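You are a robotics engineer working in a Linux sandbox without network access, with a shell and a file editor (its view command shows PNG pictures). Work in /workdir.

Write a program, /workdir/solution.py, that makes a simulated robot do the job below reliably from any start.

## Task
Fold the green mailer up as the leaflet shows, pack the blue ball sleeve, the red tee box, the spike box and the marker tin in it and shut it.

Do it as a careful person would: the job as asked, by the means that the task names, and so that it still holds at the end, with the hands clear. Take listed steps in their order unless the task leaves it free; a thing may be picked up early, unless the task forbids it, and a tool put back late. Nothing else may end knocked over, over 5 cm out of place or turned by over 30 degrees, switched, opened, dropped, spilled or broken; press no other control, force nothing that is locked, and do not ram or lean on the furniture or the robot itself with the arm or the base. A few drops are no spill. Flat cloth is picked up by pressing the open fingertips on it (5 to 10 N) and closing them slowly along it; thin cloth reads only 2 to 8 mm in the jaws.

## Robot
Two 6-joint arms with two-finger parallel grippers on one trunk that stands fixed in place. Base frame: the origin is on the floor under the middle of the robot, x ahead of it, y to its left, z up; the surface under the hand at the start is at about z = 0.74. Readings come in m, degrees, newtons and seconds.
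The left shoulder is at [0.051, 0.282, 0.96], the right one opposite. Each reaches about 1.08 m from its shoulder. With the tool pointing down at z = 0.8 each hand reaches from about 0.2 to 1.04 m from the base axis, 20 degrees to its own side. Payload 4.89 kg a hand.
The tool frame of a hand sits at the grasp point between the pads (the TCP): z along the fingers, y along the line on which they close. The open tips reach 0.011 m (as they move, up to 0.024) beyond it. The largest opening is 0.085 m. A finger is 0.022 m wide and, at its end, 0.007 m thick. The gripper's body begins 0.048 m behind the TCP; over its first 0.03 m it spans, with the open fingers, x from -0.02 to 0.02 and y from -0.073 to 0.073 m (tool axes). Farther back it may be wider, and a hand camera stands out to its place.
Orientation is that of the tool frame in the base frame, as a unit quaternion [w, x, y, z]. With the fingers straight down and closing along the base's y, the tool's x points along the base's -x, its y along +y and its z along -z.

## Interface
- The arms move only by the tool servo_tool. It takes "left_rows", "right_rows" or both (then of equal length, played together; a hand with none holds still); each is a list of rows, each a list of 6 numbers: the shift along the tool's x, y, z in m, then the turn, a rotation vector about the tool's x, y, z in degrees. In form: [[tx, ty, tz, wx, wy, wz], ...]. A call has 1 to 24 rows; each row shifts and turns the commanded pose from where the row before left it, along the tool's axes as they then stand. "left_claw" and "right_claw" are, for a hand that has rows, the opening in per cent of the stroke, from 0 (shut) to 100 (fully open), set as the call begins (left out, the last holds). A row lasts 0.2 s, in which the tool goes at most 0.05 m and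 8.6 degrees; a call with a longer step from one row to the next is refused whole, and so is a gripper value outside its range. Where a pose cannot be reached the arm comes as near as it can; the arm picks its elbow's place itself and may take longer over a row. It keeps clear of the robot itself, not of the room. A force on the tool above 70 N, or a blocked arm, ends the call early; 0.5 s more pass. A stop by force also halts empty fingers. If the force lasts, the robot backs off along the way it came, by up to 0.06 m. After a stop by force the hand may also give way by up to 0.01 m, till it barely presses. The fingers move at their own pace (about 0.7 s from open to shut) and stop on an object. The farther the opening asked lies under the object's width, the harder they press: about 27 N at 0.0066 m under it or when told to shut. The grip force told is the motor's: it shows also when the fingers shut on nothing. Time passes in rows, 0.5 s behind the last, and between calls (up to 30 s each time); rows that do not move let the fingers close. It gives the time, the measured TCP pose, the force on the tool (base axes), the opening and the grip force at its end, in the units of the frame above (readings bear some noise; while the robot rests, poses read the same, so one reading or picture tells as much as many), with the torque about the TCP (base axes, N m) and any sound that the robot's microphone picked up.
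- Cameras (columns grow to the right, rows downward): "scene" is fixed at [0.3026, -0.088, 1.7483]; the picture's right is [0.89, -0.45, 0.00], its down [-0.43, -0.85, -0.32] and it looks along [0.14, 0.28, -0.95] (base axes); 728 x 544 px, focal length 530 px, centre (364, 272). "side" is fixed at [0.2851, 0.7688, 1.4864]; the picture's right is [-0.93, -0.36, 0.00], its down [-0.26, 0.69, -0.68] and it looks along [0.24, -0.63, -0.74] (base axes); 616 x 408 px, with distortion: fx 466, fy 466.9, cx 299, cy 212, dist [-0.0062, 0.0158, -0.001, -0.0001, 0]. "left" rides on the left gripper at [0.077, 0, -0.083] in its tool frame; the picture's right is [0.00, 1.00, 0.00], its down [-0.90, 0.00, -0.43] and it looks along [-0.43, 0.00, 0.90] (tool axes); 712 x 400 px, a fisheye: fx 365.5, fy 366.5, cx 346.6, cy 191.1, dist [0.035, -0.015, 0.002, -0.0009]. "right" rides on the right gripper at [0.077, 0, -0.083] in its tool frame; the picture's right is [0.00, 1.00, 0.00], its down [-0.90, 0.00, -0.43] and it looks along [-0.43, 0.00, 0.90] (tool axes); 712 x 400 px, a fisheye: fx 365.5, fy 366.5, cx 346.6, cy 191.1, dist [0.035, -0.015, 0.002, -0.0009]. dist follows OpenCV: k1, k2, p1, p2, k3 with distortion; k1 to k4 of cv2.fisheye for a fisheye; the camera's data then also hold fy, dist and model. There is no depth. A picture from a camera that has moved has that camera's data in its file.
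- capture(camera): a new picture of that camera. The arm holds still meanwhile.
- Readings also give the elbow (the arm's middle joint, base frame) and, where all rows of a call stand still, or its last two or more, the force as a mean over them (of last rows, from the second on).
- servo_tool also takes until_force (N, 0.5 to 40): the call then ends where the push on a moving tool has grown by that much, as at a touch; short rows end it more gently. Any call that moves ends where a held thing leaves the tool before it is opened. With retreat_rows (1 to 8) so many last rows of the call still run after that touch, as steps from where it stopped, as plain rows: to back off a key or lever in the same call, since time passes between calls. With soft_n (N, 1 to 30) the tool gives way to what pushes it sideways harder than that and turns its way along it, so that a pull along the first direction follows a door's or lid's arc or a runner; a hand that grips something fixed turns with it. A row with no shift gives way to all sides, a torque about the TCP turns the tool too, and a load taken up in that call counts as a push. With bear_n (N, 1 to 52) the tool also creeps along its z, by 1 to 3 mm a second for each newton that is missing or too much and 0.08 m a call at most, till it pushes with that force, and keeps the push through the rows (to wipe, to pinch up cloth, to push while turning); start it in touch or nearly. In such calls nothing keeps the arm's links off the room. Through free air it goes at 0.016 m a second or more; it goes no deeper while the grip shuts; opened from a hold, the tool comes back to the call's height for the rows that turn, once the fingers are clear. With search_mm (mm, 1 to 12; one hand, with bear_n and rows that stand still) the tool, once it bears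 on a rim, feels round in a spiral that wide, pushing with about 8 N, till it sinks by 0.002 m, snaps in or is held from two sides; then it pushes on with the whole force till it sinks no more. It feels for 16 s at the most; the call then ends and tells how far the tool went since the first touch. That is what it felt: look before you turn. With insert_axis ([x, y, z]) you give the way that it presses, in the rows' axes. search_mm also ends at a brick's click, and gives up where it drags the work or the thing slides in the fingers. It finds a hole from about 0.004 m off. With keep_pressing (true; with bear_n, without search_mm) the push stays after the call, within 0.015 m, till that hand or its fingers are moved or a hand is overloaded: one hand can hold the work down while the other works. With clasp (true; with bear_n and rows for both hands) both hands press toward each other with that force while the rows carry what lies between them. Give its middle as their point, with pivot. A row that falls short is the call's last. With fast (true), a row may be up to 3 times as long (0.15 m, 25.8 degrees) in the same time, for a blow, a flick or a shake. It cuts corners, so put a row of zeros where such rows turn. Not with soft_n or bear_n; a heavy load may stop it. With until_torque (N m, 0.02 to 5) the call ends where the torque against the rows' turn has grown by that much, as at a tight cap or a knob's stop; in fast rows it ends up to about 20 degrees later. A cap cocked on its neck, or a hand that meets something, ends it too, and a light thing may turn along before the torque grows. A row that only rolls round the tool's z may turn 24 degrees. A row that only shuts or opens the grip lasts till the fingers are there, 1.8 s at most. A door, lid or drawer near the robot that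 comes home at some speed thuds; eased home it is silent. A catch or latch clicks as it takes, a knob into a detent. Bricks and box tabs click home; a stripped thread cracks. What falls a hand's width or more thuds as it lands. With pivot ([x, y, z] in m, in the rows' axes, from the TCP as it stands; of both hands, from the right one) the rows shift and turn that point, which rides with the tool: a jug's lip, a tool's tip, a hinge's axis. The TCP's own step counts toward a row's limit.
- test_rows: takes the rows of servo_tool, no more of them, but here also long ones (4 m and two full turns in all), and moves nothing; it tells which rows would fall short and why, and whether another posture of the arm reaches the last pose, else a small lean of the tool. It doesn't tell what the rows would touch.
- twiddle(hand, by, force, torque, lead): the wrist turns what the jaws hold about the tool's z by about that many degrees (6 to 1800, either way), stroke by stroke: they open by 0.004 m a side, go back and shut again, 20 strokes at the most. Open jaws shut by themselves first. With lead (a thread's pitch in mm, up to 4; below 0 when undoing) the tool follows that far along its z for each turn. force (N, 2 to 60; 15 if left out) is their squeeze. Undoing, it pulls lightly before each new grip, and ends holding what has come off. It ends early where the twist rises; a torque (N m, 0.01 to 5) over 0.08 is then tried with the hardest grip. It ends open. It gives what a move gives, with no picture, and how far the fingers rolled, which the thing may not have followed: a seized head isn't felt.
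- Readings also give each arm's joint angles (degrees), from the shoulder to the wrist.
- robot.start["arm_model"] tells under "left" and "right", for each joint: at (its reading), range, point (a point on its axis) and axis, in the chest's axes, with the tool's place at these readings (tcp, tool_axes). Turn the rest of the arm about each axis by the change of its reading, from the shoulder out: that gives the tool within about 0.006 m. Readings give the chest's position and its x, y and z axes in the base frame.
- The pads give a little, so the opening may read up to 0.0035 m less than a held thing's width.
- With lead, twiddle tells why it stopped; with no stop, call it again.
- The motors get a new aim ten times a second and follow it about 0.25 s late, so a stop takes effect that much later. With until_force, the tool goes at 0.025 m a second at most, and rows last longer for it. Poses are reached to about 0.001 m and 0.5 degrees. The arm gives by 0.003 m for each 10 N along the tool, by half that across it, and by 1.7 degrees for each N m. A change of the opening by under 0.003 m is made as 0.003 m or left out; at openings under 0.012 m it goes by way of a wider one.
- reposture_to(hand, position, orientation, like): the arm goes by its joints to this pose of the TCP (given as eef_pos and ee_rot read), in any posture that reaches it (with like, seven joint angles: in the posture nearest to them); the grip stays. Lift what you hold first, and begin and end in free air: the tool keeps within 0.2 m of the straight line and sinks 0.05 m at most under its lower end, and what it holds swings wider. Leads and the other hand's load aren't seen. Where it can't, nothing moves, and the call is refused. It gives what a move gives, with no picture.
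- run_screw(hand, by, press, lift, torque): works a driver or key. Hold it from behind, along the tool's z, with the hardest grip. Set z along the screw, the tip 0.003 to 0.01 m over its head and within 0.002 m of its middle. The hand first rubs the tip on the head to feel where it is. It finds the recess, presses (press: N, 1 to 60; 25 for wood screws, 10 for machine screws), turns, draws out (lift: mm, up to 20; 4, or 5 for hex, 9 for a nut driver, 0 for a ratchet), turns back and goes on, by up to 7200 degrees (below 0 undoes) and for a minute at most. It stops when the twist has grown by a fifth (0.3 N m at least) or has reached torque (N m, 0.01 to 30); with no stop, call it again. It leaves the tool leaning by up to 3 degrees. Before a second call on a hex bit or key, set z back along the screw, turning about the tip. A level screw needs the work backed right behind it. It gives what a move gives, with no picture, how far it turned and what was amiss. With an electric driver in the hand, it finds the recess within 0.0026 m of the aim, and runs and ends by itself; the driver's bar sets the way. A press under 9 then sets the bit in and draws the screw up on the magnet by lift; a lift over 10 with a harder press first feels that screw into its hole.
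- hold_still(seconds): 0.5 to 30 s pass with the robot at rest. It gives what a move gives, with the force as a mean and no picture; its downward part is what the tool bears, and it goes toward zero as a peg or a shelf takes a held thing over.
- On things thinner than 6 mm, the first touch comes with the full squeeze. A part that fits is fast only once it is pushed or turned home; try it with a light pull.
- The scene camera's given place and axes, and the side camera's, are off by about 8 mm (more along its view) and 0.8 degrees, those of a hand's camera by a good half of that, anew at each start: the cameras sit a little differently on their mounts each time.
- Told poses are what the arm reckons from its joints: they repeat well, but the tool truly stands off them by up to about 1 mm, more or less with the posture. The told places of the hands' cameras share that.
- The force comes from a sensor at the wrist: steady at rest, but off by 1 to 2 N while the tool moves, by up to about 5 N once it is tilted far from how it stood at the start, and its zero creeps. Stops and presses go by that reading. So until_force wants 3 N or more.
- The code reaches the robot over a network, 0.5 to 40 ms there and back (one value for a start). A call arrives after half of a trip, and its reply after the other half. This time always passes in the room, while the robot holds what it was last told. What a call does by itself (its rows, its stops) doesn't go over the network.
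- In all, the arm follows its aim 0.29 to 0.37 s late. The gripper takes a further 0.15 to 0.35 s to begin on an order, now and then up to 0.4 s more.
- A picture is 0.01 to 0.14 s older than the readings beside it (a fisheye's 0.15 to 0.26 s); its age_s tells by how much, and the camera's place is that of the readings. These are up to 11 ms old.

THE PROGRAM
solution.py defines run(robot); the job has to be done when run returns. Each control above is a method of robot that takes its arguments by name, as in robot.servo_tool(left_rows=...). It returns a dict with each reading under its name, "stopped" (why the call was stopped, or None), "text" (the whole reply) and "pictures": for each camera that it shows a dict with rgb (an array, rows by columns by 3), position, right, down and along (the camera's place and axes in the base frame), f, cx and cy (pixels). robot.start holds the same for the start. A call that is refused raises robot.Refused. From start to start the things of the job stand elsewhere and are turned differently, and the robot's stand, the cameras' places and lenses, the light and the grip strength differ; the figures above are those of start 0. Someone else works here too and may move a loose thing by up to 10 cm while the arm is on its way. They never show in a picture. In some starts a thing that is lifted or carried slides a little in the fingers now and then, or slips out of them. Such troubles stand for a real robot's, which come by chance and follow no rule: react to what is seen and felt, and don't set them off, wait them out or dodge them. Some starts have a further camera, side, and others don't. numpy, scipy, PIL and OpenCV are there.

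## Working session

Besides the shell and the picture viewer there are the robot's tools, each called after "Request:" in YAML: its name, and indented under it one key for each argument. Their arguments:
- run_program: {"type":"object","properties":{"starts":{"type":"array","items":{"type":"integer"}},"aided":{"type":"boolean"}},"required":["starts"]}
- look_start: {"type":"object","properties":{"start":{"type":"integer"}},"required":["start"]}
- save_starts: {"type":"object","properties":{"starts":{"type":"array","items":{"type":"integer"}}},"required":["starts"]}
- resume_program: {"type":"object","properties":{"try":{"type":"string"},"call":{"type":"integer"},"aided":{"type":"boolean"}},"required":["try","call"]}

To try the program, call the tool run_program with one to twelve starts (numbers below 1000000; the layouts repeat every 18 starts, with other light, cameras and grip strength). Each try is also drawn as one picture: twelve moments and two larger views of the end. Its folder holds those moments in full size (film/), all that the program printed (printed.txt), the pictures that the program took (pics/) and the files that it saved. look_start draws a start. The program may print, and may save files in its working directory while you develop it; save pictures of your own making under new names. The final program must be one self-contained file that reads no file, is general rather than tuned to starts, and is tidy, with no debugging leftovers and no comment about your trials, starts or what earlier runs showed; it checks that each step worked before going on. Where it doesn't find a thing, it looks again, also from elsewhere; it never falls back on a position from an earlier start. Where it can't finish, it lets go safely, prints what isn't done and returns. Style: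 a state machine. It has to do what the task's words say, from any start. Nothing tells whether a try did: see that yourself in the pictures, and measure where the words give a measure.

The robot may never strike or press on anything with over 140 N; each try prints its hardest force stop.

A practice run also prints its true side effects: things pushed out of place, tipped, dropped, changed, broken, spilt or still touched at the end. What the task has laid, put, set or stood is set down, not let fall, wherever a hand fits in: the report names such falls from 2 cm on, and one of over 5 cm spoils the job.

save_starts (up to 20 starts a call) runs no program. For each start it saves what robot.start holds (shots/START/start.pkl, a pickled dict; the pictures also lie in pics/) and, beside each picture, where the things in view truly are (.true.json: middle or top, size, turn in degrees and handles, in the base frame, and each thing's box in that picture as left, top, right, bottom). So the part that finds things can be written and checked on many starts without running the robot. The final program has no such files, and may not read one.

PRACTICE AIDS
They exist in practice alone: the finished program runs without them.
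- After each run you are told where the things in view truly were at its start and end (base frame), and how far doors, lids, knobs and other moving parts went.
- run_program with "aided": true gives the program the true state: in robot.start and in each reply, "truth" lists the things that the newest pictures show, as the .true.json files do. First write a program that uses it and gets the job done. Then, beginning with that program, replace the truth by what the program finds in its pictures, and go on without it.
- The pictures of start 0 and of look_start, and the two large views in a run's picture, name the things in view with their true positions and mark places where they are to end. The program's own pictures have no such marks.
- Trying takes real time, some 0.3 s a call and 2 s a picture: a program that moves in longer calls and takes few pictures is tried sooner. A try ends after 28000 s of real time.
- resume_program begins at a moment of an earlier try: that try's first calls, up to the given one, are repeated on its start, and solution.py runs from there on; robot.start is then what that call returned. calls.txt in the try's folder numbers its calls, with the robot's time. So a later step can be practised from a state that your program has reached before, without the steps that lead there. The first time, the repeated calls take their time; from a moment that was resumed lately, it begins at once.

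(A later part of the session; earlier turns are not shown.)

```bash
cd /workdir/dev; cat lib.py model.py prim.py side.py
```

```text
import numpy as np, time, json, pickle, os
from scipy.spatial.transform import Rotation as Rot
np.set_printoptions(precision=1,suppress=True,linewidth=200)
def quat_R(q): return Rot.from_quat([q[1],q[2],q[3],q[0]]).as_matrix()
def rot(ax,d):
    ax=np.array(ax,float); return Rot.from_rotvec(ax/np.linalg.norm(ax)*d,degrees=True).as_matrix()
def Rz(d): return rot([0,0,1],d)
def Ry(d): return rot([0,1,0],d)
def Rx(d): return rot([1,0,0],d)
def T(R=np.eye(3),p=(0,0,0)):
    M=np.eye(4); M[:3,:3]=R; M[:3,3]=p; return M
def inv(M): return T(M[:3,:3].T,-M[:3,:3].T@M[:3,3])
def lerp(A,B,s):
    w=Rot.from_matrix(A[:3,:3].T@B[:3,:3]).as_rotvec()
    return T(A[:3,:3]@Rot.from_rotvec(w*s).as_matrix(),A[:3,3]*(1-s)+B[:3,3]*s)
def dist(A,B):
    return np.linalg.norm(A[:3,3]-B[:3,3]), np.degrees(Rot.from_matrix(A[:3,:3].T@B[:3,:3]).magnitude())
def reach(w):  # mm beyond the TCP at opening w mm
    return 24-(56.9-np.sqrt(57.15**2-(w/2-5.4)**2))
def ori(cam,lean=0,toward=0):
    """fingers down, camera side (tool x) at azimuth cam; wrist leaned by `lean` toward azimuth `toward` (mailer frame)"""
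    R=Rz(cam)@np.diag([1.,-1,-1])
    a=np.radians(toward)
    return rot([-np.sin(a),np.cos(a),0],lean)@R
def tip(p,R,at=(0,0),w=0):
    """TCP pose (mm, mailer frame) that puts tip point `at` (tool x,y) at p"""
    return T(R,np.array(p,float)-R@np.array([at[0],at[1],reach(w)]))
def low(R,w=0):
    """height of tip centre over lowest tip corner"""
    return abs(R[2,0])*11+abs(R[2,1])*(w/2+7)
SH={'back wall':'B','front wall':'F','lid':'lid','tuck flap':'tuck','left lid wing':'wL','right lid wing':'wR','left back ear':'eBL','right back ear':'eBR','left front ear':'eFL','right front ear':'eFR','left outer wall':'oL','right outer wall':'oR','left wall top':'tL','right wall top':'tR','left inner wall':'iL','right inner wall':'iR'}
HANDS=('left','right')
class Bot:
    def __init__(s,robot):
        s.robot=robot; s.r=robot.start; s.truth={}; s.note(s.r)
        s.cmd={h:s.meas(h) for h in HANDS}
        s.M=np.eye(4); s.n=0; s.watch=[]; s.last={}
        s.sync()
    def note(s,r):
        s.now={t['name']:t for t in r.get('truth',[])}
        s.truth.update(s.now)
    def sync(s):
        t=s.truth.get('green mailer')
        if t: s.M=T(Rz(t['yaw']),[t['centre'][0]*1000,t['centre'][1]*1000,740])
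    def meas(s,h): return T(quat_R(s.r[h+'_ee_rot']),np.array(s.r[h+'_eef_pos'])*1000)
    def cur(s,h): return inv(s.M)@s.cmd[h]
    def act(s,h): return inv(s.M)@s.meas(h)
    def tipnow(s,h,at=(0,0)):
        return (s.act(h)@np.array([at[0],at[1],reach(s.r[h+'_gripper_width']*1000),1]))[:3]
    def force(s,h): return s.M[:3,:3].T@np.array(s.r[h+'_contact_force'])
    def angles(s):
        o=[]
        for n,k in SH.items():
            t=s.now.get('green mailer '+n)
            if t and abs(t['now']-s.last.get(k,0))>=1.5: o.append('%s=%.0f'%(k,t['now'])); s.last[k]=t['now']
            if not t and k in s.watch: o.append(k+'?')
        t=s.now.get('green mailer')
        if t:
            p=(inv(s.M)@np.append(np.array(t['centre'])*1000,1))[:3]
            o.append('| %.0f %.0f %.0f y%.0f t%s'%(*p,t['yaw']-np.degrees(np.arctan2(s.M[1,0],s.M[0,0])),t.get('tilt')))
        return ' '.join(o)
    def log(s,tag,hs=HANDS):
        x=[l for l in s.r['text'].split('\n') if not l.startswith(('t:','left_','right_','chest','left joints','right joints','stops so'))]
        x=['(%s%.0f)'%(h[0],np.linalg.norm(s.force(h))) for h in HANDS if h not in hs and np.linalg.norm(s.force(h))>2.5]+x
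        print('#%d'%s.n,tag,'t%.0f'%s.r['t'],*['%s %s F%s w%.1f g%.0f'%(h[0].upper(),s.tipnow(h),s.force(h),s.r[h+'_gripper_width']*1000,s.r[h+'_finger_force']) for h in hs],s.angles(),*[l[:160] for l in x],flush=True)
    def move(s,left=None,right=None,lw=None,rw=None,step=40,turn=8,tag='',hold=0,**kw):
        P={h:([p] if isinstance(p,np.ndarray) else list(p)) for h,p in (('left',left),('right',right)) if p is not None}
        for h,w in (('left',lw),('right',rw)):
            if w is not None and h not in P: P[h]=[s.cur(h)]
        n=max(len(p) for p in P.values())
        for h in P: P[h]=[s.cmd[h]]+[s.M@p for p in P[h]]+[s.M@P[h][-1]]*(n-len(P[h]))
        Q={h:[] for h in P}
        for i in range(n):
            k=int(max([1]+[np.ceil(max(d/step,a/turn)-1e-6) for d,a in (dist(P[h][i],P[h][i+1]) for h in P)]))
            for h in P: Q[h]+=[lerp(P[h][i],P[h][i+1],(j+1)/k) for j in range(k)]
        for h in P: Q[h]+=[Q[h][-1]]*hold
        N=len(next(iter(Q.values())))
        for i in range(0,N,24):
            a={}
            for h in Q:
                rows=[];A=s.cmd[h]
                for B in Q[h][i:i+24]:
                    D=inv(A)@B; A=B
                    rows.append([float(x) for x in list(D[:3,3]/1000)+list(Rot.from_matrix(D[:3,:3]).as_rotvec(degrees=True))])
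                a[h+'_rows']=rows; s.cmd[h]=A
                w=lw if h=='left' else rw
                if w is not None and i==0: a[h+'_claw']=float(np.clip(w/85*100,0,100))
            s.r=s.robot.servo_tool(**a,**kw); s.n+=1; s.note(s.r)
            if s.r['stopped'] or 'out of reach' in s.r['text']:
                print('   STOP',s.n,s.r['stopped'])
                for h in Q: s.cmd[h]=s.meas(h)
                break
        if tag is not None: s.log(tag,list(P))
        if getattr(s,'strict',0) and ('out of reach' in s.r['text'] or 'passed its limit' in s.r['text']): s.log('ABORT'); raise SystemExit
        return s.r['stopped']
    def wait(s,t,tag='wait'):
        s.r=s.robot.hold_still(seconds=t); s.n+=1; s.note(s.r); s.log(tag,[])
    def cap(s,*cams):
        for c in cams:
            r=s.robot.capture(camera=c); s.n+=1; s.note(r); print('#%d'%s.n,'cap',c,s.angles(),flush=True)
        return r['pictures'][c]
    def shift(s,h,d):
        A=s.cur(h); A[:3,3]+=d; return A
    def drift(s):
        for h in HANDS: print('  drift',h,(s.meas(h)-s.cmd[h])[:3,3],'%.2f'%dist(s.meas(h),s.cmd[h])[1],np.array(s.r[h+'_joint angles']))
import builtins
def print(*a,**k):
    k.pop('flush',None)
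    with open('log.txt','a') as f: builtins.print(*a,file=f,**k)
def start_no(): return int(os.getcwd().split('start')[-1].split('_')[0])
def mirror(P): return [(-u,v) for u,v in P][::-1]
def flipv(P): return [(u,-v) for u,v in P][::-1]
def rect(u0,u1,v0,v1): return [(u0,v0),(u1,v0),(u1,v1),(u0,v1)]
EAR=[(97.5,59.5),(149,59.5),(149,104),(124,118),(97.5,120)]
WING=[(90,125),(104,129),(118,138),(132,152),(146,173),(146,205),(90,226)]
PANELS={'base':(None,None,None,rect(-100.5,100.5,-56.5,56.5)),
 'F':('base',(0,-56.5),(0,-1),rect(-97.5,97.5,-121.5,-56.5)),
 'B':('base',(0,56.5),(0,1),rect(-97.5,97.5,56.5,123)),
 'lid':('B',(0,123),(0,1),rect(-90,90,123,233)),
 'tuck':('lid',(0,233),(0,1),[(-84.5,233),(84.5,233),(84.5,275),(79,287),(67,292),(-67,292),(-79,287),(-84.5,275)])}
for _s,_k in ((1,'R'),(-1,'L')):
    _m=(lambda P:P) if _s>0 else mirror
    PANELS['eB'+_k]=('B',(97.5*_s,0),(_s,0),_m(EAR))
    PANELS['eF'+_k]=('F',(97.5*_s,0),(_s,0),_m(flipv(EAR)))
    PANELS['w'+_k]=('lid',(90*_s,0),(_s,0),_m(WING))
    PANELS['o'+_k]=('base',(100.5*_s,0),(_s,0),_m(rect(100.5,168,-57.5,57.5)))
    PANELS['t'+_k]=('o'+_k,(168*_s,0),(_s,0),_m(rect(168,175,-56,56)))
    PANELS['i'+_k]=('t'+_k,(175*_s,0),(_s,0),_m([(175,-54),(237.5,-50.5),(237.5,50.5),(175,54)]))
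def frames(A):
    """4x4 of each panel: flat blank coordinates (u,v,0 = mid-plane) -> mailer frame"""
    F={}
    for n,(par,p,o,poly) in PANELS.items():
        if par is None: F[n]=T(p=(0,0,1.5)); continue
        R=rot([o[1],-o[0],0],A.get(n,0)+1e-9); p=np.array([p[0],p[1],0.])
        F[n]=F[par]@T(R,p-R@p)
    return F
def pt(A,n,u,v,h=0): return (frames(A)[n]@[u,v,h,1])[:3]
def d2(a): a=np.radians(a); return np.array([np.cos(a),np.sin(a)])
def chain_pt(lens,angs,s=None):
    """point on the outer face of a chain (out, up) at length s from the first hinge; also its direction"""
    p=np.array([0,1.5]);a=0
    if s is None: s=sum(lens)
    for i,(L,t) in enumerate(zip(lens,angs)):
        a+=t
        if s<=L or i==len(lens)-1: return p+d2(a)*s+1.5*d2(a-90),a
        p=p+d2(a)*L; s-=L
def plane_pose(hinge,az,q,lean,cam_out):
    """leading bottom edge of the shut tip at q=(out,up) in the fold plane; az = outward azimuth; lean>0 outward"""
    R=ori(az if cam_out else az+180,lean,az)
    o=d2(az)
    p=[hinge[0]+o[0]*q[0],hinge[1]+o[1]*q[0],q[1]]
    return tip(p,R,at=(-11 if cam_out else 11,0))
def press(b,h,p,R,w,depth=7,other=None):
    b.move(**{h:tip([p[0],p[1],p[2]+low(R,w)+4],R,w=w)},tag=None)
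    b.move(**{h:tip([p[0],p[1],p[2]+low(R,w)-depth],R,w=w)},step=3,hold=2,tag='press')
def catch(b,h,hinge,az,L,cam_out,over=1.5):
    P=lambda q:plane_pose(hinge,az,q,0,cam_out)
    b.move(**{h:[P([L+6,30]),P([L+6,4])]},tag=None)
    b.move(**{h:P([L+6,-1.0])},step=2,hold=2,tag='table')
    b.move(**{h:[P([L+5,0.3]),P([L-over,0.3])]},step=2,hold=2,tag='edge')
def nick(b,h,hinge,az,L,cam_out,upto=62,over=2.5,more=1.5,lean=-5):
    """lift a single flat flap by its edge till its crease takes a set"""
    P=lambda q,l=lean:plane_pose(hinge,az,np.array(q,float),l,cam_out)
    b.move(**{h:[P([L+6,30]),P([L+6,4])]},tag=None)
    b.move(**{h:P([L+6,-1.0])},step=2,hold=1,tag=None)
    b.move(**{h:[P([L+3,-0.2]),P([L-over,-0.2])]},step=2,hold=1,tag='edge')
    path=[]
    for a in np.linspace(0,upto,13)[1:]:
        r=L-over-more*a/upto
        path.append(P(np.array([0,1.5])+r*d2(a)+1.2*d2(a-90)))
    b.move(**{h:path},hold=0,tag='nick')
    q=np.array([0,1.5])+(L+8)*d2(upto-4)
    b.move(**{h:[P(q),P([L+10,q[1]])]},tag='free')
def lift_edge(b,h,hinge,az,L,cam_out,upto,lean0,lean1,over=2.5,more=1.5,tag='lift',first=False,free=True):
    P=lambda q,l:plane_pose(hinge,az,np.array(q,float),l,cam_out)
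    if first: b.move(**{h:P([L+7,40],lean0)},tag=None)
    b.move(**{h:[P([L+7,4],lean0)]},tag=None)
    path=[P([L+6,1.5],lean0),P([L+5,-0.6],lean0),P([L+3,-0.6],lean0),P([L+1,-0.6],lean0),P([L-1,-0.6],lean0),P([L-over,-0.6],lean0),P([L-over,-0.6],lean0)]
    b.move(**{h:path},step=3,hold=0,tag='edge')
    path=[]
    for a in np.linspace(0,upto,int(upto/4)+1)[1:]:
        r=L-over-more*a/upto
        path.append(P(np.array([0,1.5])+r*d2(a)+2.1*d2(a-90),lean0+(lean1-lean0)*a/upto))
    b.move(**{h:path},hold=0,tag=tag)
    if free:
        q=np.array([0,1.5])+(L+8)*d2(upto-4)
        b.move(**{h:[P(q,lean1),P([L+8,q[1]],lean1)]},tag='free')
def hinge_pt(lens,angs):
    p=np.array([0,1.5]);a=0
    for L,t in zip(lens,angs):
        a+=t; p=p+d2(a)*L
    return p
def tuck_pose(u,B,lid,th,s=55,dr=0):
    """TCP pinching the tuck, whose absolute direction is th"""
    q=hinge_pt((66.5,110),(B,lid)); e=q-[0,1.5]; q=q+dr*e/np.linalg.norm(e)+s*d2(th)
    return T(ori(180,90-th,90),[u,56.5+q[0],q[1]])
def keys(f,K,n=4):
    P=[]
    for k0,k1 in zip(K[:-1],K[1:]):
        for s in np.linspace(0,1,n+1)[1:]: P.append(f(*(np.array(k0,float)*(1-s)+np.array(k1,float)*s)))
    return P
def hold_on(b,h,p,R,w,depth,z=90):
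    b.move(**{h:[b.shift(h,[0,0,max(0,z-b.tipnow(h)[2])]),tip([p[0],p[1],z],R,w=w)],h[0]+'w':w},tag=None)
    press(b,h,[p[0],p[1],3],R,w,depth)
def up(b,h,z=120): b.move(**{h:b.shift(h,[0,0,max(0,z-b.tipnow(h)[2])])},tag=None)
def ear_pose(s,f,e,wall=88,gap=0,r=40,z=24):
    """s=+1 right, f=+1 back"""
    Tn=frames({'B':wall,'F':wall,('eB' if f>0 else 'eF')+('R' if s>0 else 'L'):e})[('eB' if f>0 else 'eF')+('R' if s>0 else 'L')]
    p=(Tn@[s*(97.5+r),f*(56.5+z),-1.5-gap,1])[:3]; n=-Tn[:3,2]
    k=np.clip((e-80)/65,0,1)
    if f>0: lean,tw,cam=38-8*k,-55*k,-45-45*k
    else: lean,tw,cam=20,0,-45-45*k
    if s<0: tw,cam=180-tw,180-cam
    R=ori(cam,lean,tw)
    return tip(p+n*(abs(n@R[:,0])*11+abs(n@R[:,1])*7),R)
def ear(b,h,s,f,upto=158):
    E=lambda e,gap=0:ear_pose(s,f,e,gap=gap)
    A=E(-20,14); pre=A.copy(); pre[:3,3]+=[s*45,0,0]; hi=pre.copy(); hi[2,3]+=90
    b.move(**{h:[hi,pre,A]},tag=None)
    b.move(**{h:keys(E,[(-20,),(upto,)],17)},hold=2,tag='ear'); b.wait(10)
    P=keys(E,[(upto,0),(85,6)],6); Q=P[-1].copy(); Q[:3,3]+=[s*30,0,0]; Z=Q.copy(); Z[2,3]+=90
    b.move(**{h:P+[Q,Z]},tag='off')
def nick1(b,h,hinge,az,L,cam_out,upto=72,lean=-8,over=2.5,more=2.5,dwell=5):
    P=lambda q:plane_pose(hinge,az,np.array(q,float),lean,cam_out)
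    b.move(**{h:[P([L+7,40]),P([L+7,4])]},tag=None)
    b.move(**{h:[P([L+6,1.5]),P([L+5,-0.3]),P([L+1,-0.3]),P([L-over,-0.3]),P([L-over,-0.3])]},step=2,tag='edge')
    f=lambda a:P(np.array([0,1.5])+(L-over-more*a/upto)*d2(a)+1.8*d2(a-90))
    b.move(**{h:keys(f,[(0,),(upto,)],18)},tag='lift')
    if dwell: b.wait(dwell)
    q=np.array([0,1.5])+(L+8)*d2(upto-6)
    b.move(**{h:[P(q),P([L+10,q[1]])]},tag='free')
def side_pose(s,o,phi,along,w,corner,drop=0,dz=0,do=0):
    """inner finger's back corner (corner=7) or pad corner (0) on the outer face of the inner wall"""
    q,a=chain_pt((67.5,7,65.5),(o,phi/2,phi/2),74.5+along)
    out=100.5+q[0]+corner+w/2+do
    return tip([s*out,0,q[1]-drop+dz],ori(-90),w=w)
def side_nick(b,h,s):
    g='left' if h=='right' else 'right'
    az=0 if s>0 else 180
    up(b,g,110);up(b,h,110)
    R=ori(az+180,6,az+180)
    b.move(**{g:[tip([-s*150,-20,110],ori(-90)),tip([-s*52,0,110],R)],g[0]+'w':0,
       h:[plane_pose((s*175,0),az,[72,110],-8,True)],h[0]+'w':0},tag='go')
    press(b,g,[-s*52,0,3],R,0,8); b.sync()
    nick1(b,h,(s*175,0),az,65.5,True,dwell=0,upto=66)
def side_roll(b,h,s,w=70):
    S=lambda *a,**k:side_pose(s,*a,**k)
    A=S(0,18,65.5,w,7,drop=12,do=6); Z=A.copy(); Z[2,3]+=70
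    b.move(**{h:[Z,A],h[0]+'w':w},tag='at')
    f=lambda o,phi,drop:S(o,phi,65.5,w,7,drop=drop,do=-1.0)
    b.move(**{h:keys(f,[(0,20,14),(0,35,22),(3,52,23),(11,64,23),(20,70,23)],3)},hold=1,tag='s1')
    f=lambda o,phi,al:S(o,phi,al,w,7)
    b.move(**{h:keys(f,[(20,70,42.5),(45,82,42)],4)},hold=1,tag='s2')
    b.move(**{h:keys(f,[(45,82,42),(70,94,42),(80,100,42)],3)},hold=1,tag='s3')
    b.cap('side')
    f=lambda o,phi,al:S(o,phi,al,w,0)
    b.move(**{h:keys(f,[(80,100,35),(87,110,37),(90,125,40)],3)},hold=1,tag='s4')
    b.cap('side')
    for ww,ui,z in ((60,62,45),(50,62,43),(42,63,38),(34,71,31),(26,78,26),(19,85,23),(13,91,22)):
        b.move(**{h:tip([s*(ui+ww/2),0,z],ori(-90),w=ww),h[0]+'w':ww},hold=2,step=5,tag='sq%d'%ww)
    b.move(**{h:tip([s*97,0,21],ori(-90),w=10),h[0]+'w':5},hold=4,tag='shut')
    b.cap('side')
    b.move(**{h[0]+'w':30},hold=4,tag='open')
    up(b,h,100)
def need(b,name,lo,hi=999):
    for n,k in SH.items():
        if k==name:
            v=b.truth['green mailer '+n]['now']
            if not lo<=v<=hi: raise RuntimeError('FAILED %s=%.0f'%(name,v))
def nick2(b,h,hinge,az,L,cam_out,upto=60,lean=-8,N=9,n=12):
    P=lambda q:plane_pose(hinge,az,np.array(q,float),lean,cam_out)
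    b.move(**{h:[P([L+7,30]),P([L+7,4]),P([L+5,-0.3])]},tag=None)
    ax=P([0,0])[:3,:3].T@np.append(-d2(az),0)
    kw=dict(bear_n=N,insert_axis=[float(x) for x in ax])
    b.move(**{h:[P([L+2,-0.3]),P([L,-0.3])]},hold=3,tag='edge',**kw)
    b.drift()
    d=(b.act(h)-b.cur(h))[:3,3]; print(d)
    f=lambda a:P(np.array([0,1.5])+L*d2(a)+1.8*d2(a-90))
    b.move(**{h:keys(f,[(0,),(upto,)],n)},tag='lift',**kw)
    b.drift()
    q=np.array([0,1.5])+(L+12)*d2(upto-6)
    b.move(**{h:[P(q),P([L+12,q[1]])]},tag='free')
    b.drift()
def nick3(b,h,hinge,az,L,cam_out,upto=58,lean=-4,N=12,more=3):
    P=lambda q:plane_pose(hinge,az,np.array(q,float),lean,cam_out)
    o=np.append(d2(az),0)
    b.move(**{h:P([L+9,25])},tag=None)
    for k in range(3):
        b.move(**{h:[P([L+9,4]),P([L+7,-0.3])]},tag=None)
        r=L-1.5
        b.move(**{h:P([r,-0.3])},step=5,hold=1,tag='edge')
        for j in range(3):
            n=b.force(h)@o
            if n>N-3: break
            r-=min(3,(N-n)/3.5)
            b.move(**{h:P([r,-0.3])},hold=1,tag='edge+')
        f=lambda a:P(np.array([0,1.5])+np.array([r-L,0])+(L-more*min(a/40,1))*d2(a)+1.8*d2(a-90))
        b.move(**{h:keys(f,[(0,),(30,)],10)},tag='lift')
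        if b.force(h)@o>3.5: break
        b.move(**{h:P([L+9,35])},tag='again')
    b.move(**{h:keys(f,[(30,),(upto,)],5)},tag='lift')
    q=np.array([0,1.5])+(L+8)*d2(upto-6)
    b.move(**{h:[P(q),P([L+10,q[1]])]},tag='free')
def nick4(b,h,hinge,az,L,cam_out,upto=60,lean=-3,N=20):
    P=lambda q:plane_pose(hinge,az,np.array(q,float),lean,cam_out)
    o=np.append(d2(az),0)
    for k in range(3):
        b.move(**{h:[P([L+9,25]),P([L+9,4]),P([L+7,-0.4])]},step=49,tag=None)
        r=L-3
        b.move(**{h:P([r,-0.4])},step=5,hold=0,tag='edge')
        for j in range(4):
            n=b.force(h)@o
            if n>N-4: break
            r-=min(4,(N-n)/3.5)
            b.move(**{h:P([r,-0.4])},hold=0,tag='edge+')
        n=b.force(h)@o; e=r+n/3.5-L
        f=lambda a:P(np.array([e,1.5])+(L-n/3.5-min(a/20,1))*d2(a)+1.9*d2(a-90))
        b.move(**{h:keys(f,[(0,),(upto,)],10)},tag='lift')
        if np.linalg.norm(b.force(h))>6: break
        b.move(**{h:P([L+9,60])},tag='again')
    q=np.array([0,1.5])+(L+8)*d2(upto-6)
    b.move(**{h:[P(q),P([L+10,q[1]])]},tag='free')
def ear2(b,h,s,f,upto=160,dwell=8):
    E=lambda e,gap=0:ear_pose(s,f,e,gap=gap)
    A=E(-32,12); pre=A.copy(); pre[:3,3]+=[s*45,0,0]; hi=pre.copy(); hi[2,3]+=90
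    b.move(**{h:[hi,pre,A]},step=49,tag=None)
    b.move(**{h:keys(E,[(-32,),(upto,)],16)},hold=0,tag='ear'); b.wait(dwell)
    P=keys(E,[(upto,0),(88,6)],5); Q=P[-1].copy(); Q[:3,3]+=[s*30,0,0]; Z=Q.copy(); Z[2,3]+=90
    b.move(**{h:P+[Q,Z]},step=49,tag='off')
def CP(s,o,t,i,r,lean,gap=0,drop=0):
    """shut hand, leading bottom edge on the outer face of the inner wall"""
    q,a=chain_pt((67.5,7,65.5),(o,t,i),74.5+r)
    q=q+gap*d2(a-90)-drop*d2(90-lean)
    q[1]=max(q[1],1.5)
    return plane_pose((s*100.5,-8),0 if s>0 else 180,q,lean,True)
def SP(s,o,t,i,r,w,gap=0):
    q,a=chain_pt((67.5,7,65.5),(o,t,i),74.5+r); q=q+gap*d2(a-90)
    corner=7*np.clip((190-a)/20,0,1)
    return tip([s*(100.5+q[0]+corner+w/2),0,q[1]],ori(-90),w=w)
def steps(b,h,f,K,n=3):
    for k0,k1 in zip(K[:-1],K[1:]):
        b.move(**{h:keys(f,[k0,k1],n)},hold=1,tag=str(k1))

def pass1(b,h,s):
    f=lambda o,i,drop,gap:CP(s,o,8,i,65.5,0,gap,drop)
    b.move(**{h:[plane_pose((s*100.5,-8),0 if s>0 else 180,[150,8],0,True)]+keys(f,[(0,12,16,-1),(0,27,20,-1),(5,44,20,-1),(15,54,20,-1),(28,54,20,-1)],3)},tag='p1a')
    f=lambda o,i,gap:CP(s,o,8,i,45.5,0,gap)
    b.move(**{h:keys(f,[(28,54,-1),(60,56,0),(92,56,0)],4)},hold=10,tag='p1b')
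    b.move(**{h:keys(f,[(92,56,0),(60,36,0),(40,25,10)],3)},tag='p1c')
def pass2(b,h,s):
    f=lambda o,t,i,lean,gap:CP(s,o,t,i,11,lean,gap)
    b.move(**{h:f(46,0,30,25,22)},tag=None)
    steps(b,h,f,[(46,0,30,25,22),(46,0,30,25,0),(90,4,38,5,0),(91,30,45,-8,0),(91,60,45,-18,0),(91,85,45,-22,0)])
    b.cap('side'); b.wait(3)
    b.move(**{h:keys(f,[(91,85,45,-22,0),(88,45,35,-5,2),(60,35,30,0,8),(45,30,30,0,25)],3)},tag='p2off')
def pass3(b,h,s,w=70):
    f=lambda o,t,i,r,gap:SP(s,o,t,i,r,w,gap)
    up(b,h,150)
    A=f(50,38,30,42,18); Z=A.copy(); Z[2,3]+=60
    b.move(**{h:[Z,A],h[0]+'w':w},tag='at')
    steps(b,h,f,[(50,38,30,42,18),(50,38,30,42,0),(90,60,45,42,0),(92,88,45,42,0),(91,90,60,42,0)])
    for ww,ui,z in ((34,77,29),(22,84,27),(14,90,25)):
        b.move(**{h:tip([s*(ui+ww/2),0,z],ori(-90),w=ww),h[0]+'w':ww},hold=1,step=5,tag='sq%d'%ww)
    b.move(**{h:tip([s*97.3,0,24],ori(-90),w=10),h[0]+'w':7},hold=3,tag='shut')
    b.cap('side')
    b.move(**{h[0]+'w':30},hold=3,tag='open')
    up(b,h,100)
```

```bash
cd /workdir/dev; cat e22_ok.py
```

```text
SM=np.diag([-1.,1,1,1]); SY=np.diag([1.,-1,1,1])
def mir(s,X): return X if s>0 else SM@X@SY
def ang(b,k):
    for n,kk in SH.items():
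        if kk==k: return b.truth['green mailer '+n]['now']
HN={1:'right',-1:'left'}
def go(b,s,P,w=None,**k):
    h=HN[s]; P=[P] if isinstance(P,np.ndarray) else P
    for i in range(4):
        st=b.move(**{h:[mir(s,X) for X in P],h[0]+'w':w},**k)
        if not st or 'held thing' not in st: return st
        P=P[-1:]
def itp(K,x): K=np.array(K,float); return [np.interp(x,K[:,0],K[:,j]) for j in range(1,K.shape[1])]
def flap_pose(A,n,uv,gap,lean,tw,cam):
    Tn=frames(A)[n]; p=(Tn@[uv[0],uv[1],-1.5-gap,1])[:3]; nn=-Tn[:3,2]; R=ori(cam,lean,tw)
    return tip(p+nn*(abs(nn@R[:,0])*11+abs(nn@R[:,1])*7),R)
EARK={1:[(-38,40,15,0),(-15,40,0,0),(10,36,-10,-15),(35,30,-30,-35),(60,24,-50,-60),(90,20,-60,-80),(160,20,-65,-90)],
      -1:[(-38,10,0,-45),(90,12,0,-60),(160,20,25,-90)]}
def ear3(b,s,f,upto=158):
    n='eBR' if f>0 else 'eFR'
    E=lambda e,gap=0:flap_pose({'B':88,'F':88,n:e},n,(137.5,f*(56.5+28)),gap,*itp(EARK[f],e))
    A=E(-34,10); pre=A.copy(); pre[:3,3]+=[30,0,25]; hi=pre.copy(); hi[:3,3]+=[20,0,70]
    go(b,s,[hi,pre,A],0,step=49,tag=None)
    go(b,s,keys(E,[(-34,),(upto,)],16),tag='ear'); b.wait(8)
    P=keys(E,[(upto,0),(88,6)],5); Q=P[-1].copy(); Q[:3,3]+=[30,0,0]; Z=Q.copy(); Z[:3,3]+=[35,0,90]
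    go(b,s,P+[Q,Z],step=49,tag='off')
def walls(b):
    thF,thB,N=157,155,20
    H=(28,-56.5)
    b.move(right=plane_pose(H,-90,[74,60],-3,True),left=tip([15,22,60],ori(160,35,135)),lw=0,rw=0,step=49,tag='go')
    press(b,'left',[15,22,3],ori(160,35,135),0,14)
    nick4(b,'right',H,-90,65,True,N=N); need(b,'F',15)
    def FP(a,s,lean): return plane_pose(H,-90,chain_pt([65],[a],s)[0],lean,True)
    def FE(a,drop): return plane_pose(H,-90,chain_pt([65],[a],65)[0]-[0,drop],0,True)
    b.move(right=[plane_pose(H,-90,[68,12],0,True)]+keys(FE,[(25,16),(90,14)],5)+keys(FP,[(90,51,0),(thF,53,0)],7),hold=0,tag='F'); b.wait(9)
    b.move(right=keys(FP,[(thF,53,0),(80,56,5)],6),tag='back')
    b.move(right=b.shift('right',[0,-10,80]),left=b.shift('left',[-30,30,110]),step=49); b.sync()
    R2=ori(-45,35,-45)
    b.move(left=[tip([-60,150,130],ori(-140)),plane_pose((-20,233),90,[67,130],-3,False)],right=[tip([60,50,130],R2),tip([0,185,130],R2)],step=49,tag='go')
    press(b,'right',[0,185,3],R2,0,14)
    nick4(b,'left',(-20,233),90,60,False,N=N); need(b,'tuck',15)
    RR=ori(0,10,0); V=ori(180); u=-10; w=70
    b.move(right=[b.shift('right',[0,0,110]),tip([195,0,120],RR,w=85)],rw=85,left=[b.shift('left',[0,0,30]),tip([u,296-w/2,80],V,w=w)],lw=w,step=49,tag='go')
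    press(b,'right',[195,0,3],RR,85,9)
    f=lambda a,dz:tip([u,233+60*np.cos(np.radians(a))+1.5-w/2,1.5+60*np.sin(np.radians(a))-dz],V,w=w)
    b.move(left=[tip([u,296-w/2,10],V,w=w)]+keys(f,[(20,12),(25,17),(85,25)],4),hold=0,tag='raise')
    b.move(left=tuck_pose(u,0,0,90),lw=0,hold=4,tag='pinch')
    TP=lambda *a,**k:tuck_pose(u,*a,**k)
    b.move(left=keys(TP,[(0,0,90),(15,6,90),(60,8,92),(105,6,95),(138,6,105)],4),hold=0,tag='swing')
    up(b,'right',120)
    RP=ori(0,15,0)
    WP=lambda a,gap=0:tip(pt({'B':a},'B',55,56.5+52,-1.5-gap),RP,at=(-11,7))
    Z=WP(135); Z[2,3]+=70
    b.move(right=[Z,WP(135,8)],rw=0,step=49,tag='over')
    b.move(right=keys(WP,[(135,8),(thB,0)],5),left=keys(TP,[(138,6,105),(thB-7,-13,108)],5),hold=0,tag='Bpress'); b.wait(9)
    b.move(right=keys(WP,[(thB,0),(135,8)],3)+[Z],left=keys(TP,[(thB-7,-13,108),(135,3,105)],3),tag='off')
    b.move(right=tip([195,0,120],RR,w=85),rw=85,step=49,tag=None)
    press(b,'right',[195,0,3],RR,85,9)
    b.move(left=keys(TP,[(135,3,105),(92,2,105),(92,0,90)],4),hold=0,tag='d')
    b.move(lw=50,hold=3,tag='open')
    b.move(left=[b.shift('left',[0,0,60]),b.shift('left',[-190,0,60])],step=49,tag='up')
    b.cap('scene'); b.sync(); need(b,'B',70); need(b,'F',70)
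def ears(b):
    ear3(b,-1,1); ear3(b,-1,-1)
    up(b,'right',120)
    hold_on(b,'left',[-195,0],ori(180,10,180),85,9); b.sync()
    ear3(b,1,1); ear3(b,1,-1)
    R=ori(0); P=lambda v,z:tip([20,v,z],R)
    b.move(right=[P(-100,110),P(-100,52)],step=49,tag=None)
    b.move(right=P(-58-7+2.5,52),step=8,hold=1,tag='F up')
    b.move(right=[P(-100,52),P(-100,110),P(-100,280),P(140,280),P(140,215)],step=49,tag='F off')
    b.move(right=P(58+7-28,215),step=14,hold=1,tag='B up')
    b.move(right=[P(120,215),P(120,280),tip([150,-20,280],R)],step=49,tag='B off')
    b.last={}; b.cap('scene')
def VP(I,lam,w):
    R=ori(-90,lam,0); a=np.radians(lam)
    return tip([I[0]+w/2*np.cos(a),0,I[1]-w/2*np.sin(a)],R,w=w)
def Ipt(o,t,i,r,gap=0):
    q,a=chain_pt((67.5,7,65.5),(o,t,i),74.5+r); return q+gap*d2(a-90)+[100.5,0]
def Vkey(t,i,r=40,zo=29,uo=102.3):
    I=Ipt(90,t,i,r); d=np.array([uo,zo])-I
    return I,max(0,np.degrees(np.arctan2(-d[1],d[0]))),np.hypot(*d)
def side(b,s):
    h=HN[s]; K='R' if s>0 else 'L'; b.watch=['t'+K,'i'+K]
    nick3(b,h,(s*175,0),0 if s>0 else 180,65.5,True,N=9,more=2)
    if s>0: b.move(left=b.shift('left',[0,0,1.5]),tag='ease')
    pass1(b,h,s)
    f=lambda o,t,i,lean,gap:CP(1,o,t,i,11,lean,gap)
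    go(b,s,[f(46,0,30,25,22),f(46,0,30,25,0)]+keys(f,[(46,0,30,25,0),(90,4,38,5,0),(91,30,45,-8,0),(91,60,45,-15,0),(91,80,45,-18,0)],3),tag='p2')
    for k in range(4):
        z=b.tipnow(h)[2]
        if z<69.9: break
        b.move(**{h:b.shift(h,[0,0,-min(3,1.3*(z-69.3))])},tag='deeper')
    b.wait(2)
    go(b,s,keys(f,[(91,90,45,-18,0),(88,55,35,-5,2),(60,45,30,0,8),(45,40,30,0,25)],2),tag='p2off')
    t0,i0=48,33
    I,lam,w=Vkey(t0+5,i0+8)
    f=lambda o,t,i,l,gap:VP(Ipt(o,t,i,40,gap),l,w)
    up(b,h,130)
    go(b,s,[f(50,t0,i0,50,50),f(50,t0,i0,50,12)],w,step=49,tag='at')
    go(b,s,keys(f,[(50,t0,i0,50,12),(50,t0,i0,50,0),(70,t0+2,i0+2,46,0),(90,t0+5,i0+8,lam,0)],3),tag='in')
    for t,i,r,zo in ((68,47,40,29),(75,55,42,28),(80,64,46,25),(82,73,50,22),(82,82,52,20)):
        I,lam,w=Vkey(t,i,r,zo)
        go(b,s,VP(I,lam,w),w,tag='V%d,%d w%.0f'%(t,i,w))
    for w in (17,13,10): go(b,s,VP([102.2-w,19],0,w),w,hold=1,tag='w%d'%w)
    go(b,s,VP([94,19],0,7),7,hold=2,tag='shut')
    go(b,s,VP([94,13],0,7),hold=1,step=2,tag='drag')
    b.cmd[h]=b.meas(h)
    b.move(**{h[0]+'w':14},hold=3,tag='open'); need(b,'o'+K,85)
def sides(b):
    R=ori(-135,12,-135)
    up(b,'left',110)
    b.move(left=[tip([-200,-90,110],ori(180)),tip([-40,-70,110],R),tip([-40,-1,110],R)],lw=0,right=[plane_pose((175,0),0,[72,110],-4,True)],step=49,tag='l')
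    b.sync()
    press(b,'left',[-40,-1,3],R,0,7)
    side(b,1)
    up(b,'left',110)
    b.move(right=VP([92.7,35],0,9),tag=None); b.move(rw=0,hold=3,tag='grip')
    go(b,-1,[tip([120,-60,120],ori(-20)),plane_pose((175,0),0,[72,110],-4,True)],0,step=49,tag='go')
    side(b,-1)
    up(b,'left',130)
    b.last={}; b.cap('scene')
def lidback(b):
    M2=T(Rz(-90),[490,170,740]); X=b.cur('right'); b.move(left=tip([-200,-20,300],ori(180)),step=49,tag=None)
    b.move(right=inv(b.M)@M2@X,step=20,tag='slide'); b.M=M2; b.log('slid',[])
    TP=lambda lid,th,s=55:tuck_pose(-30,89,lid,th,s)
    b.move(left=[TP(0,92,125),TP(0,92)],lw=60,step=49,tag='over')
    b.move(lw=0,hold=4,tag='pinch')
    b.move(left=keys(TP,[(0,92),(-51,133)],8),tag='lidback'); b.wait(6)
    b.move(left=keys(TP,[(-51,133),(-24,117)],4),tag='ease')
    b.move(lw=40,hold=3,tag='open')
    b.move(left=[TP(-24,117,110)],tag='off')
    RH=ori(180,28,180)
    b.move(left=[tip([-200,-20,280],ori(180)),tip([-102,0,120],RH)],lw=0,step=49,tag=None)
    b.move(left=[tip([-103,0,75],RH)],tag=None); b.move(left=tip([-103,0,66],RH),step=3,hold=1,tag='top press')
    b.move(rw=30,hold=3,tag=None); b.move(right=[b.shift('right',[0,0,45]),b.shift('right',[20,-25,100])],tag=None)
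    b.last={}; b.cap('scene')

def holder(b):
    RH=ori(180,28,180); w=56
    b.move(left=[tip([-200,-20,280],ori(180)),tip([-104,-14,120],RH,w=w)],lw=w,step=49,tag=None)
    b.move(left=[tip([-103,-14,78],RH,w=w)],tag=None); b.move(left=tip([-103,-14,66],RH,w=w),step=3,hold=1,tag='top press')
    b.move(rw=30,hold=3,tag=None); b.move(right=[b.shift('right',[0,-20,0]),b.shift('right',[0,-20,45]),b.shift('right',[20,-45,100])],tag='off')
    b.last={}; b.cap('scene')
GOODS={'blue ball sleeve':(46,46,15,0,(0,0,3)),'spike box':(56,26,14,-90,(-14,-19,3)),'marker tin':(48,20,12,-90,(26,-19,3)),'red tee box':(40,22,7,0,(-34,-15,33))}
def pack(b):
    for n,(wd,ht,grip,cam,to) in GOODS.items():
        b.sync()
        t=b.truth[n]; p=(inv(b.M)@np.append(np.array(t['centre'])*1000,1))[:3]; yaw=t['yaw']-np.degrees(np.arctan2(b.M[1,0],b.M[0,0]))
        print(n,t['size'],p,yaw)
        long=yaw+(0 if t['size'][0]>=t['size'][1] else 90)
        c=long+(90 if cam else 0); c=(c+150)%180-150
        if 'tin' in n: c=-90
        R=ori(c); z=9+ht-grip
        b.move(right=[tip([230,-70,140],b.cur('right')[:3,:3]),tip([230,-70,140],R,w=wd),tip([p[0],p[1],140],R,w=wd),tip([p[0],p[1],z],R,w=wd)],rw=wd+18,step=49,tag='at '+n)
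        b.move(rw=wd-8,hold=3,tag='grip')
        R2=ori(cam); z=to[2]+ht-grip
        b.move(right=[b.shift('right',[0,0,30]),tip([p[0]+20,-70,125],R,w=wd)],step=45,tag='lift')
        b.move(right=[tip([200,-70,125],R2,w=wd),tip([to[0],-30,125],R2,w=wd)],step=45,tag='carry')
        b.move(right=[tip([to[0],min(to[1],-8),100],R2,w=wd),tip([to[0],to[1],z+25],R2,w=wd),tip([to[0],to[1],z+6],R2,w=wd)],step=30,tag='over')
        R=R2
        b.move(right=tip([to[0],to[1],z-3],R,w=wd),step=3,until_force=4,tag='down')
        b.move(rw=wd+5,hold=3,tag='open'); b.move(right=[tip([to[0],to[1],65],R,w=wd),tip([to[0],-22,110],R,w=wd)],tag='up')
        if 'sleeve' in n:
            R=ori(-90,3,-90)
            b.move(right=[tip([0,-38,100],R),tip([0,-38,34],R)],rw=0,step=40,tag='behind')
            b.move(right=tip([0,9-11+1,34],R),step=8,hold=1,tag='push')
            b.move(right=[tip([0,-15,34],R),tip([0,-20,120],R)],tag=None)
        if 'spike' in n:
            b.move(right=[tip([28,-19,90],R),tip([28,-19,14],R)],rw=0,step=40,tag='beside')
            b.move(right=tip([-39+28+7,-19,14],R),step=8,hold=1,tag='push')
            b.move(right=[tip([6,-19,14],R),tip([6,-21,120],R)],tag=None)
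        t=b.truth[n]; print('  ->',(inv(b.M)@np.append(np.array(t['centre'])*1000,1))[:3],t['yaw'],t.get('tilt'))
    b.move(right=tip([220,-20,200],ori(0)),left=tip([-140,-20,160],ori(180,25,180)),step=49,tag='clear'); b.last={}; b.cap('scene')
WINGK=[(-12,35,55,0),(20,32,40,-5),(45,28,25,-15),(70,25,5,-30),(95,25,-15,-40),(120,30,-30,-45),(140,40,-35,-45),(165,50,-40,-45)]
def wing(b,s,upto):
    def TP(sl): 
        X=tuck_pose(-10,89,-24,117,sl); X[:3,:3]=X[:3,:3]@Ry(-25); return X@np.eye(4)
    G=lambda sl:SM@TP(sl)@SY
    A=G(50); Z=A@T(p=[0,0,-70]); hi=Z.copy(); hi[0,3]+=120
    go(b,-s,[tip([200,-20,280],ori(0)),hi,Z,A],60,step=49,tag='tuck'); b.move(**{HN[-s][0]+'w':0},hold=4,tag='pinch')
    n='wR'; E=lambda e,gap=0:flap_pose({'B':89,'lid':-24,n:e},n,(132,191),gap,*itp(WINGK,e))
    P=E(-8,8); pre=P.copy(); pre[:3,3]+=[45,0,15]; hi=pre.copy(); hi[:3,3]+=[20,0,50]
    go(b,s,[hi,pre,P],0,step=49,tag=None)
    go(b,s,keys(E,[(-8,),(upto,)],16),tag='wing'); b.wait(8)
    P=keys(E,[(upto,0),(88,6)],5); Q=P[-1].copy(); Q[:3,3]+=[50,0,10]
    go(b,s,P+[Q,tip([220,-20,240],ori(0))],step=49,tag='off')
    b.move(**{HN[-s][0]+'w':40},hold=3,tag='open')
    go(b,-s,[Z,tip([220,-20,280],ori(0))],step=49,tag='away')
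def CL(lid,tau,lean,w,r=36,gap=0,u=0):
    q,a=chain_pt((66.5,110,60),(89,lid,tau),176.5+r); q=q+gap*d2(a-90)
    corner=7*np.clip((190+lean-a)/20,0,1)
    return tip([u,56.5+q[0],q[1]],ori(180,lean,-90),at=(0,-(w/2+corner)*YS),w=w)
YS=np.sign(ori(180)[1,1])
def V2(lid,tau,lean,w):
    C=hinge_pt((66.5,110),(90,lid)); al=90+lid; at=al+tau
    r1,r2=np.linalg.solve(np.array([-d2(at),-d2(al)]).T,w*d2(lean)-1.5*d2(al-90)+1.5*d2(at-90))
    q=C+r1*d2(at)+1.5*d2(at-90)+w/2*d2(lean)
    return tip([0,56.5+q[0],q[1]],ori(180,lean,-90),w=w),r1,r2
def RP(lid,r,lean,w):
    q,a=chain_pt((66.5,110),(90,lid),66.5+r)
    return tip([0,56.5+q[0],q[1]],ori(180,lean,-90),at=(0,YS*w/2),w=w)
def shut(b):
    w=38; f=lambda lid,tau,lean,gap:CL(lid,tau,lean,w,gap=gap)
    A=f(-24,52,0,18); Z=A.copy(); Z[2,3]+=60
    b.move(left=[tip([-150,60,300],ori(180)),Z,A],lw=w-2,step=49,tag='at')
    b.move(left=keys(f,[(-24,52,0,18),(-24,52,0,0),(0,95,0,0)],4),tag='first')
    f=lambda *a:V2(*a,w)[0]
    K=[(15,112,0),(30,120,0),(45,124,8),(57,124,17),(67,123,24)]
    b.move(left=f(*K[0]),step=10,tag='V')
    for k0,k1 in zip(K[:-1],K[1:]): b.move(left=keys(f,[k0,k1],3),tag=str(k1))
    r=110-V2(*K[-1],w)[2]
    for lid,lean,ww in ((73,22,41),(79,16,48),(85,10,62),(92,8,66)): b.move(left=RP(lid,r,lean,ww),lw=ww,step=3,tag='open%d'%ww)
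    b.cap('side')
    b.wait(5)
    up(b,'left',160); b.last={}; b.cap('scene'); b.wait(5); b.cap('side')
    R=ori(180); b.move(lw=0,hold=3); need(b,'lid',70)
    b.move(left=[tip([0,-40,110],R),tip([0,-40,80],R)],tag=None); b.move(left=tip([0,-40,64],R),step=3,hold=2,tag='seat'); b.wait(5)
    up(b,'left',150); b.last={}; b.cap('scene'); b.wait(10); b.cap('left')
def run(robot):
    b=Bot(robot); b.strict=True; b.cap('scene'); b.sync()
    for f in (holder,pack,lambda b:wing(b,1,160),lambda b:wing(b,-1,160),shut)[0:]:
        print('=====',f.__name__,b.n); b.sync(); f(b); b.cap('side')
```

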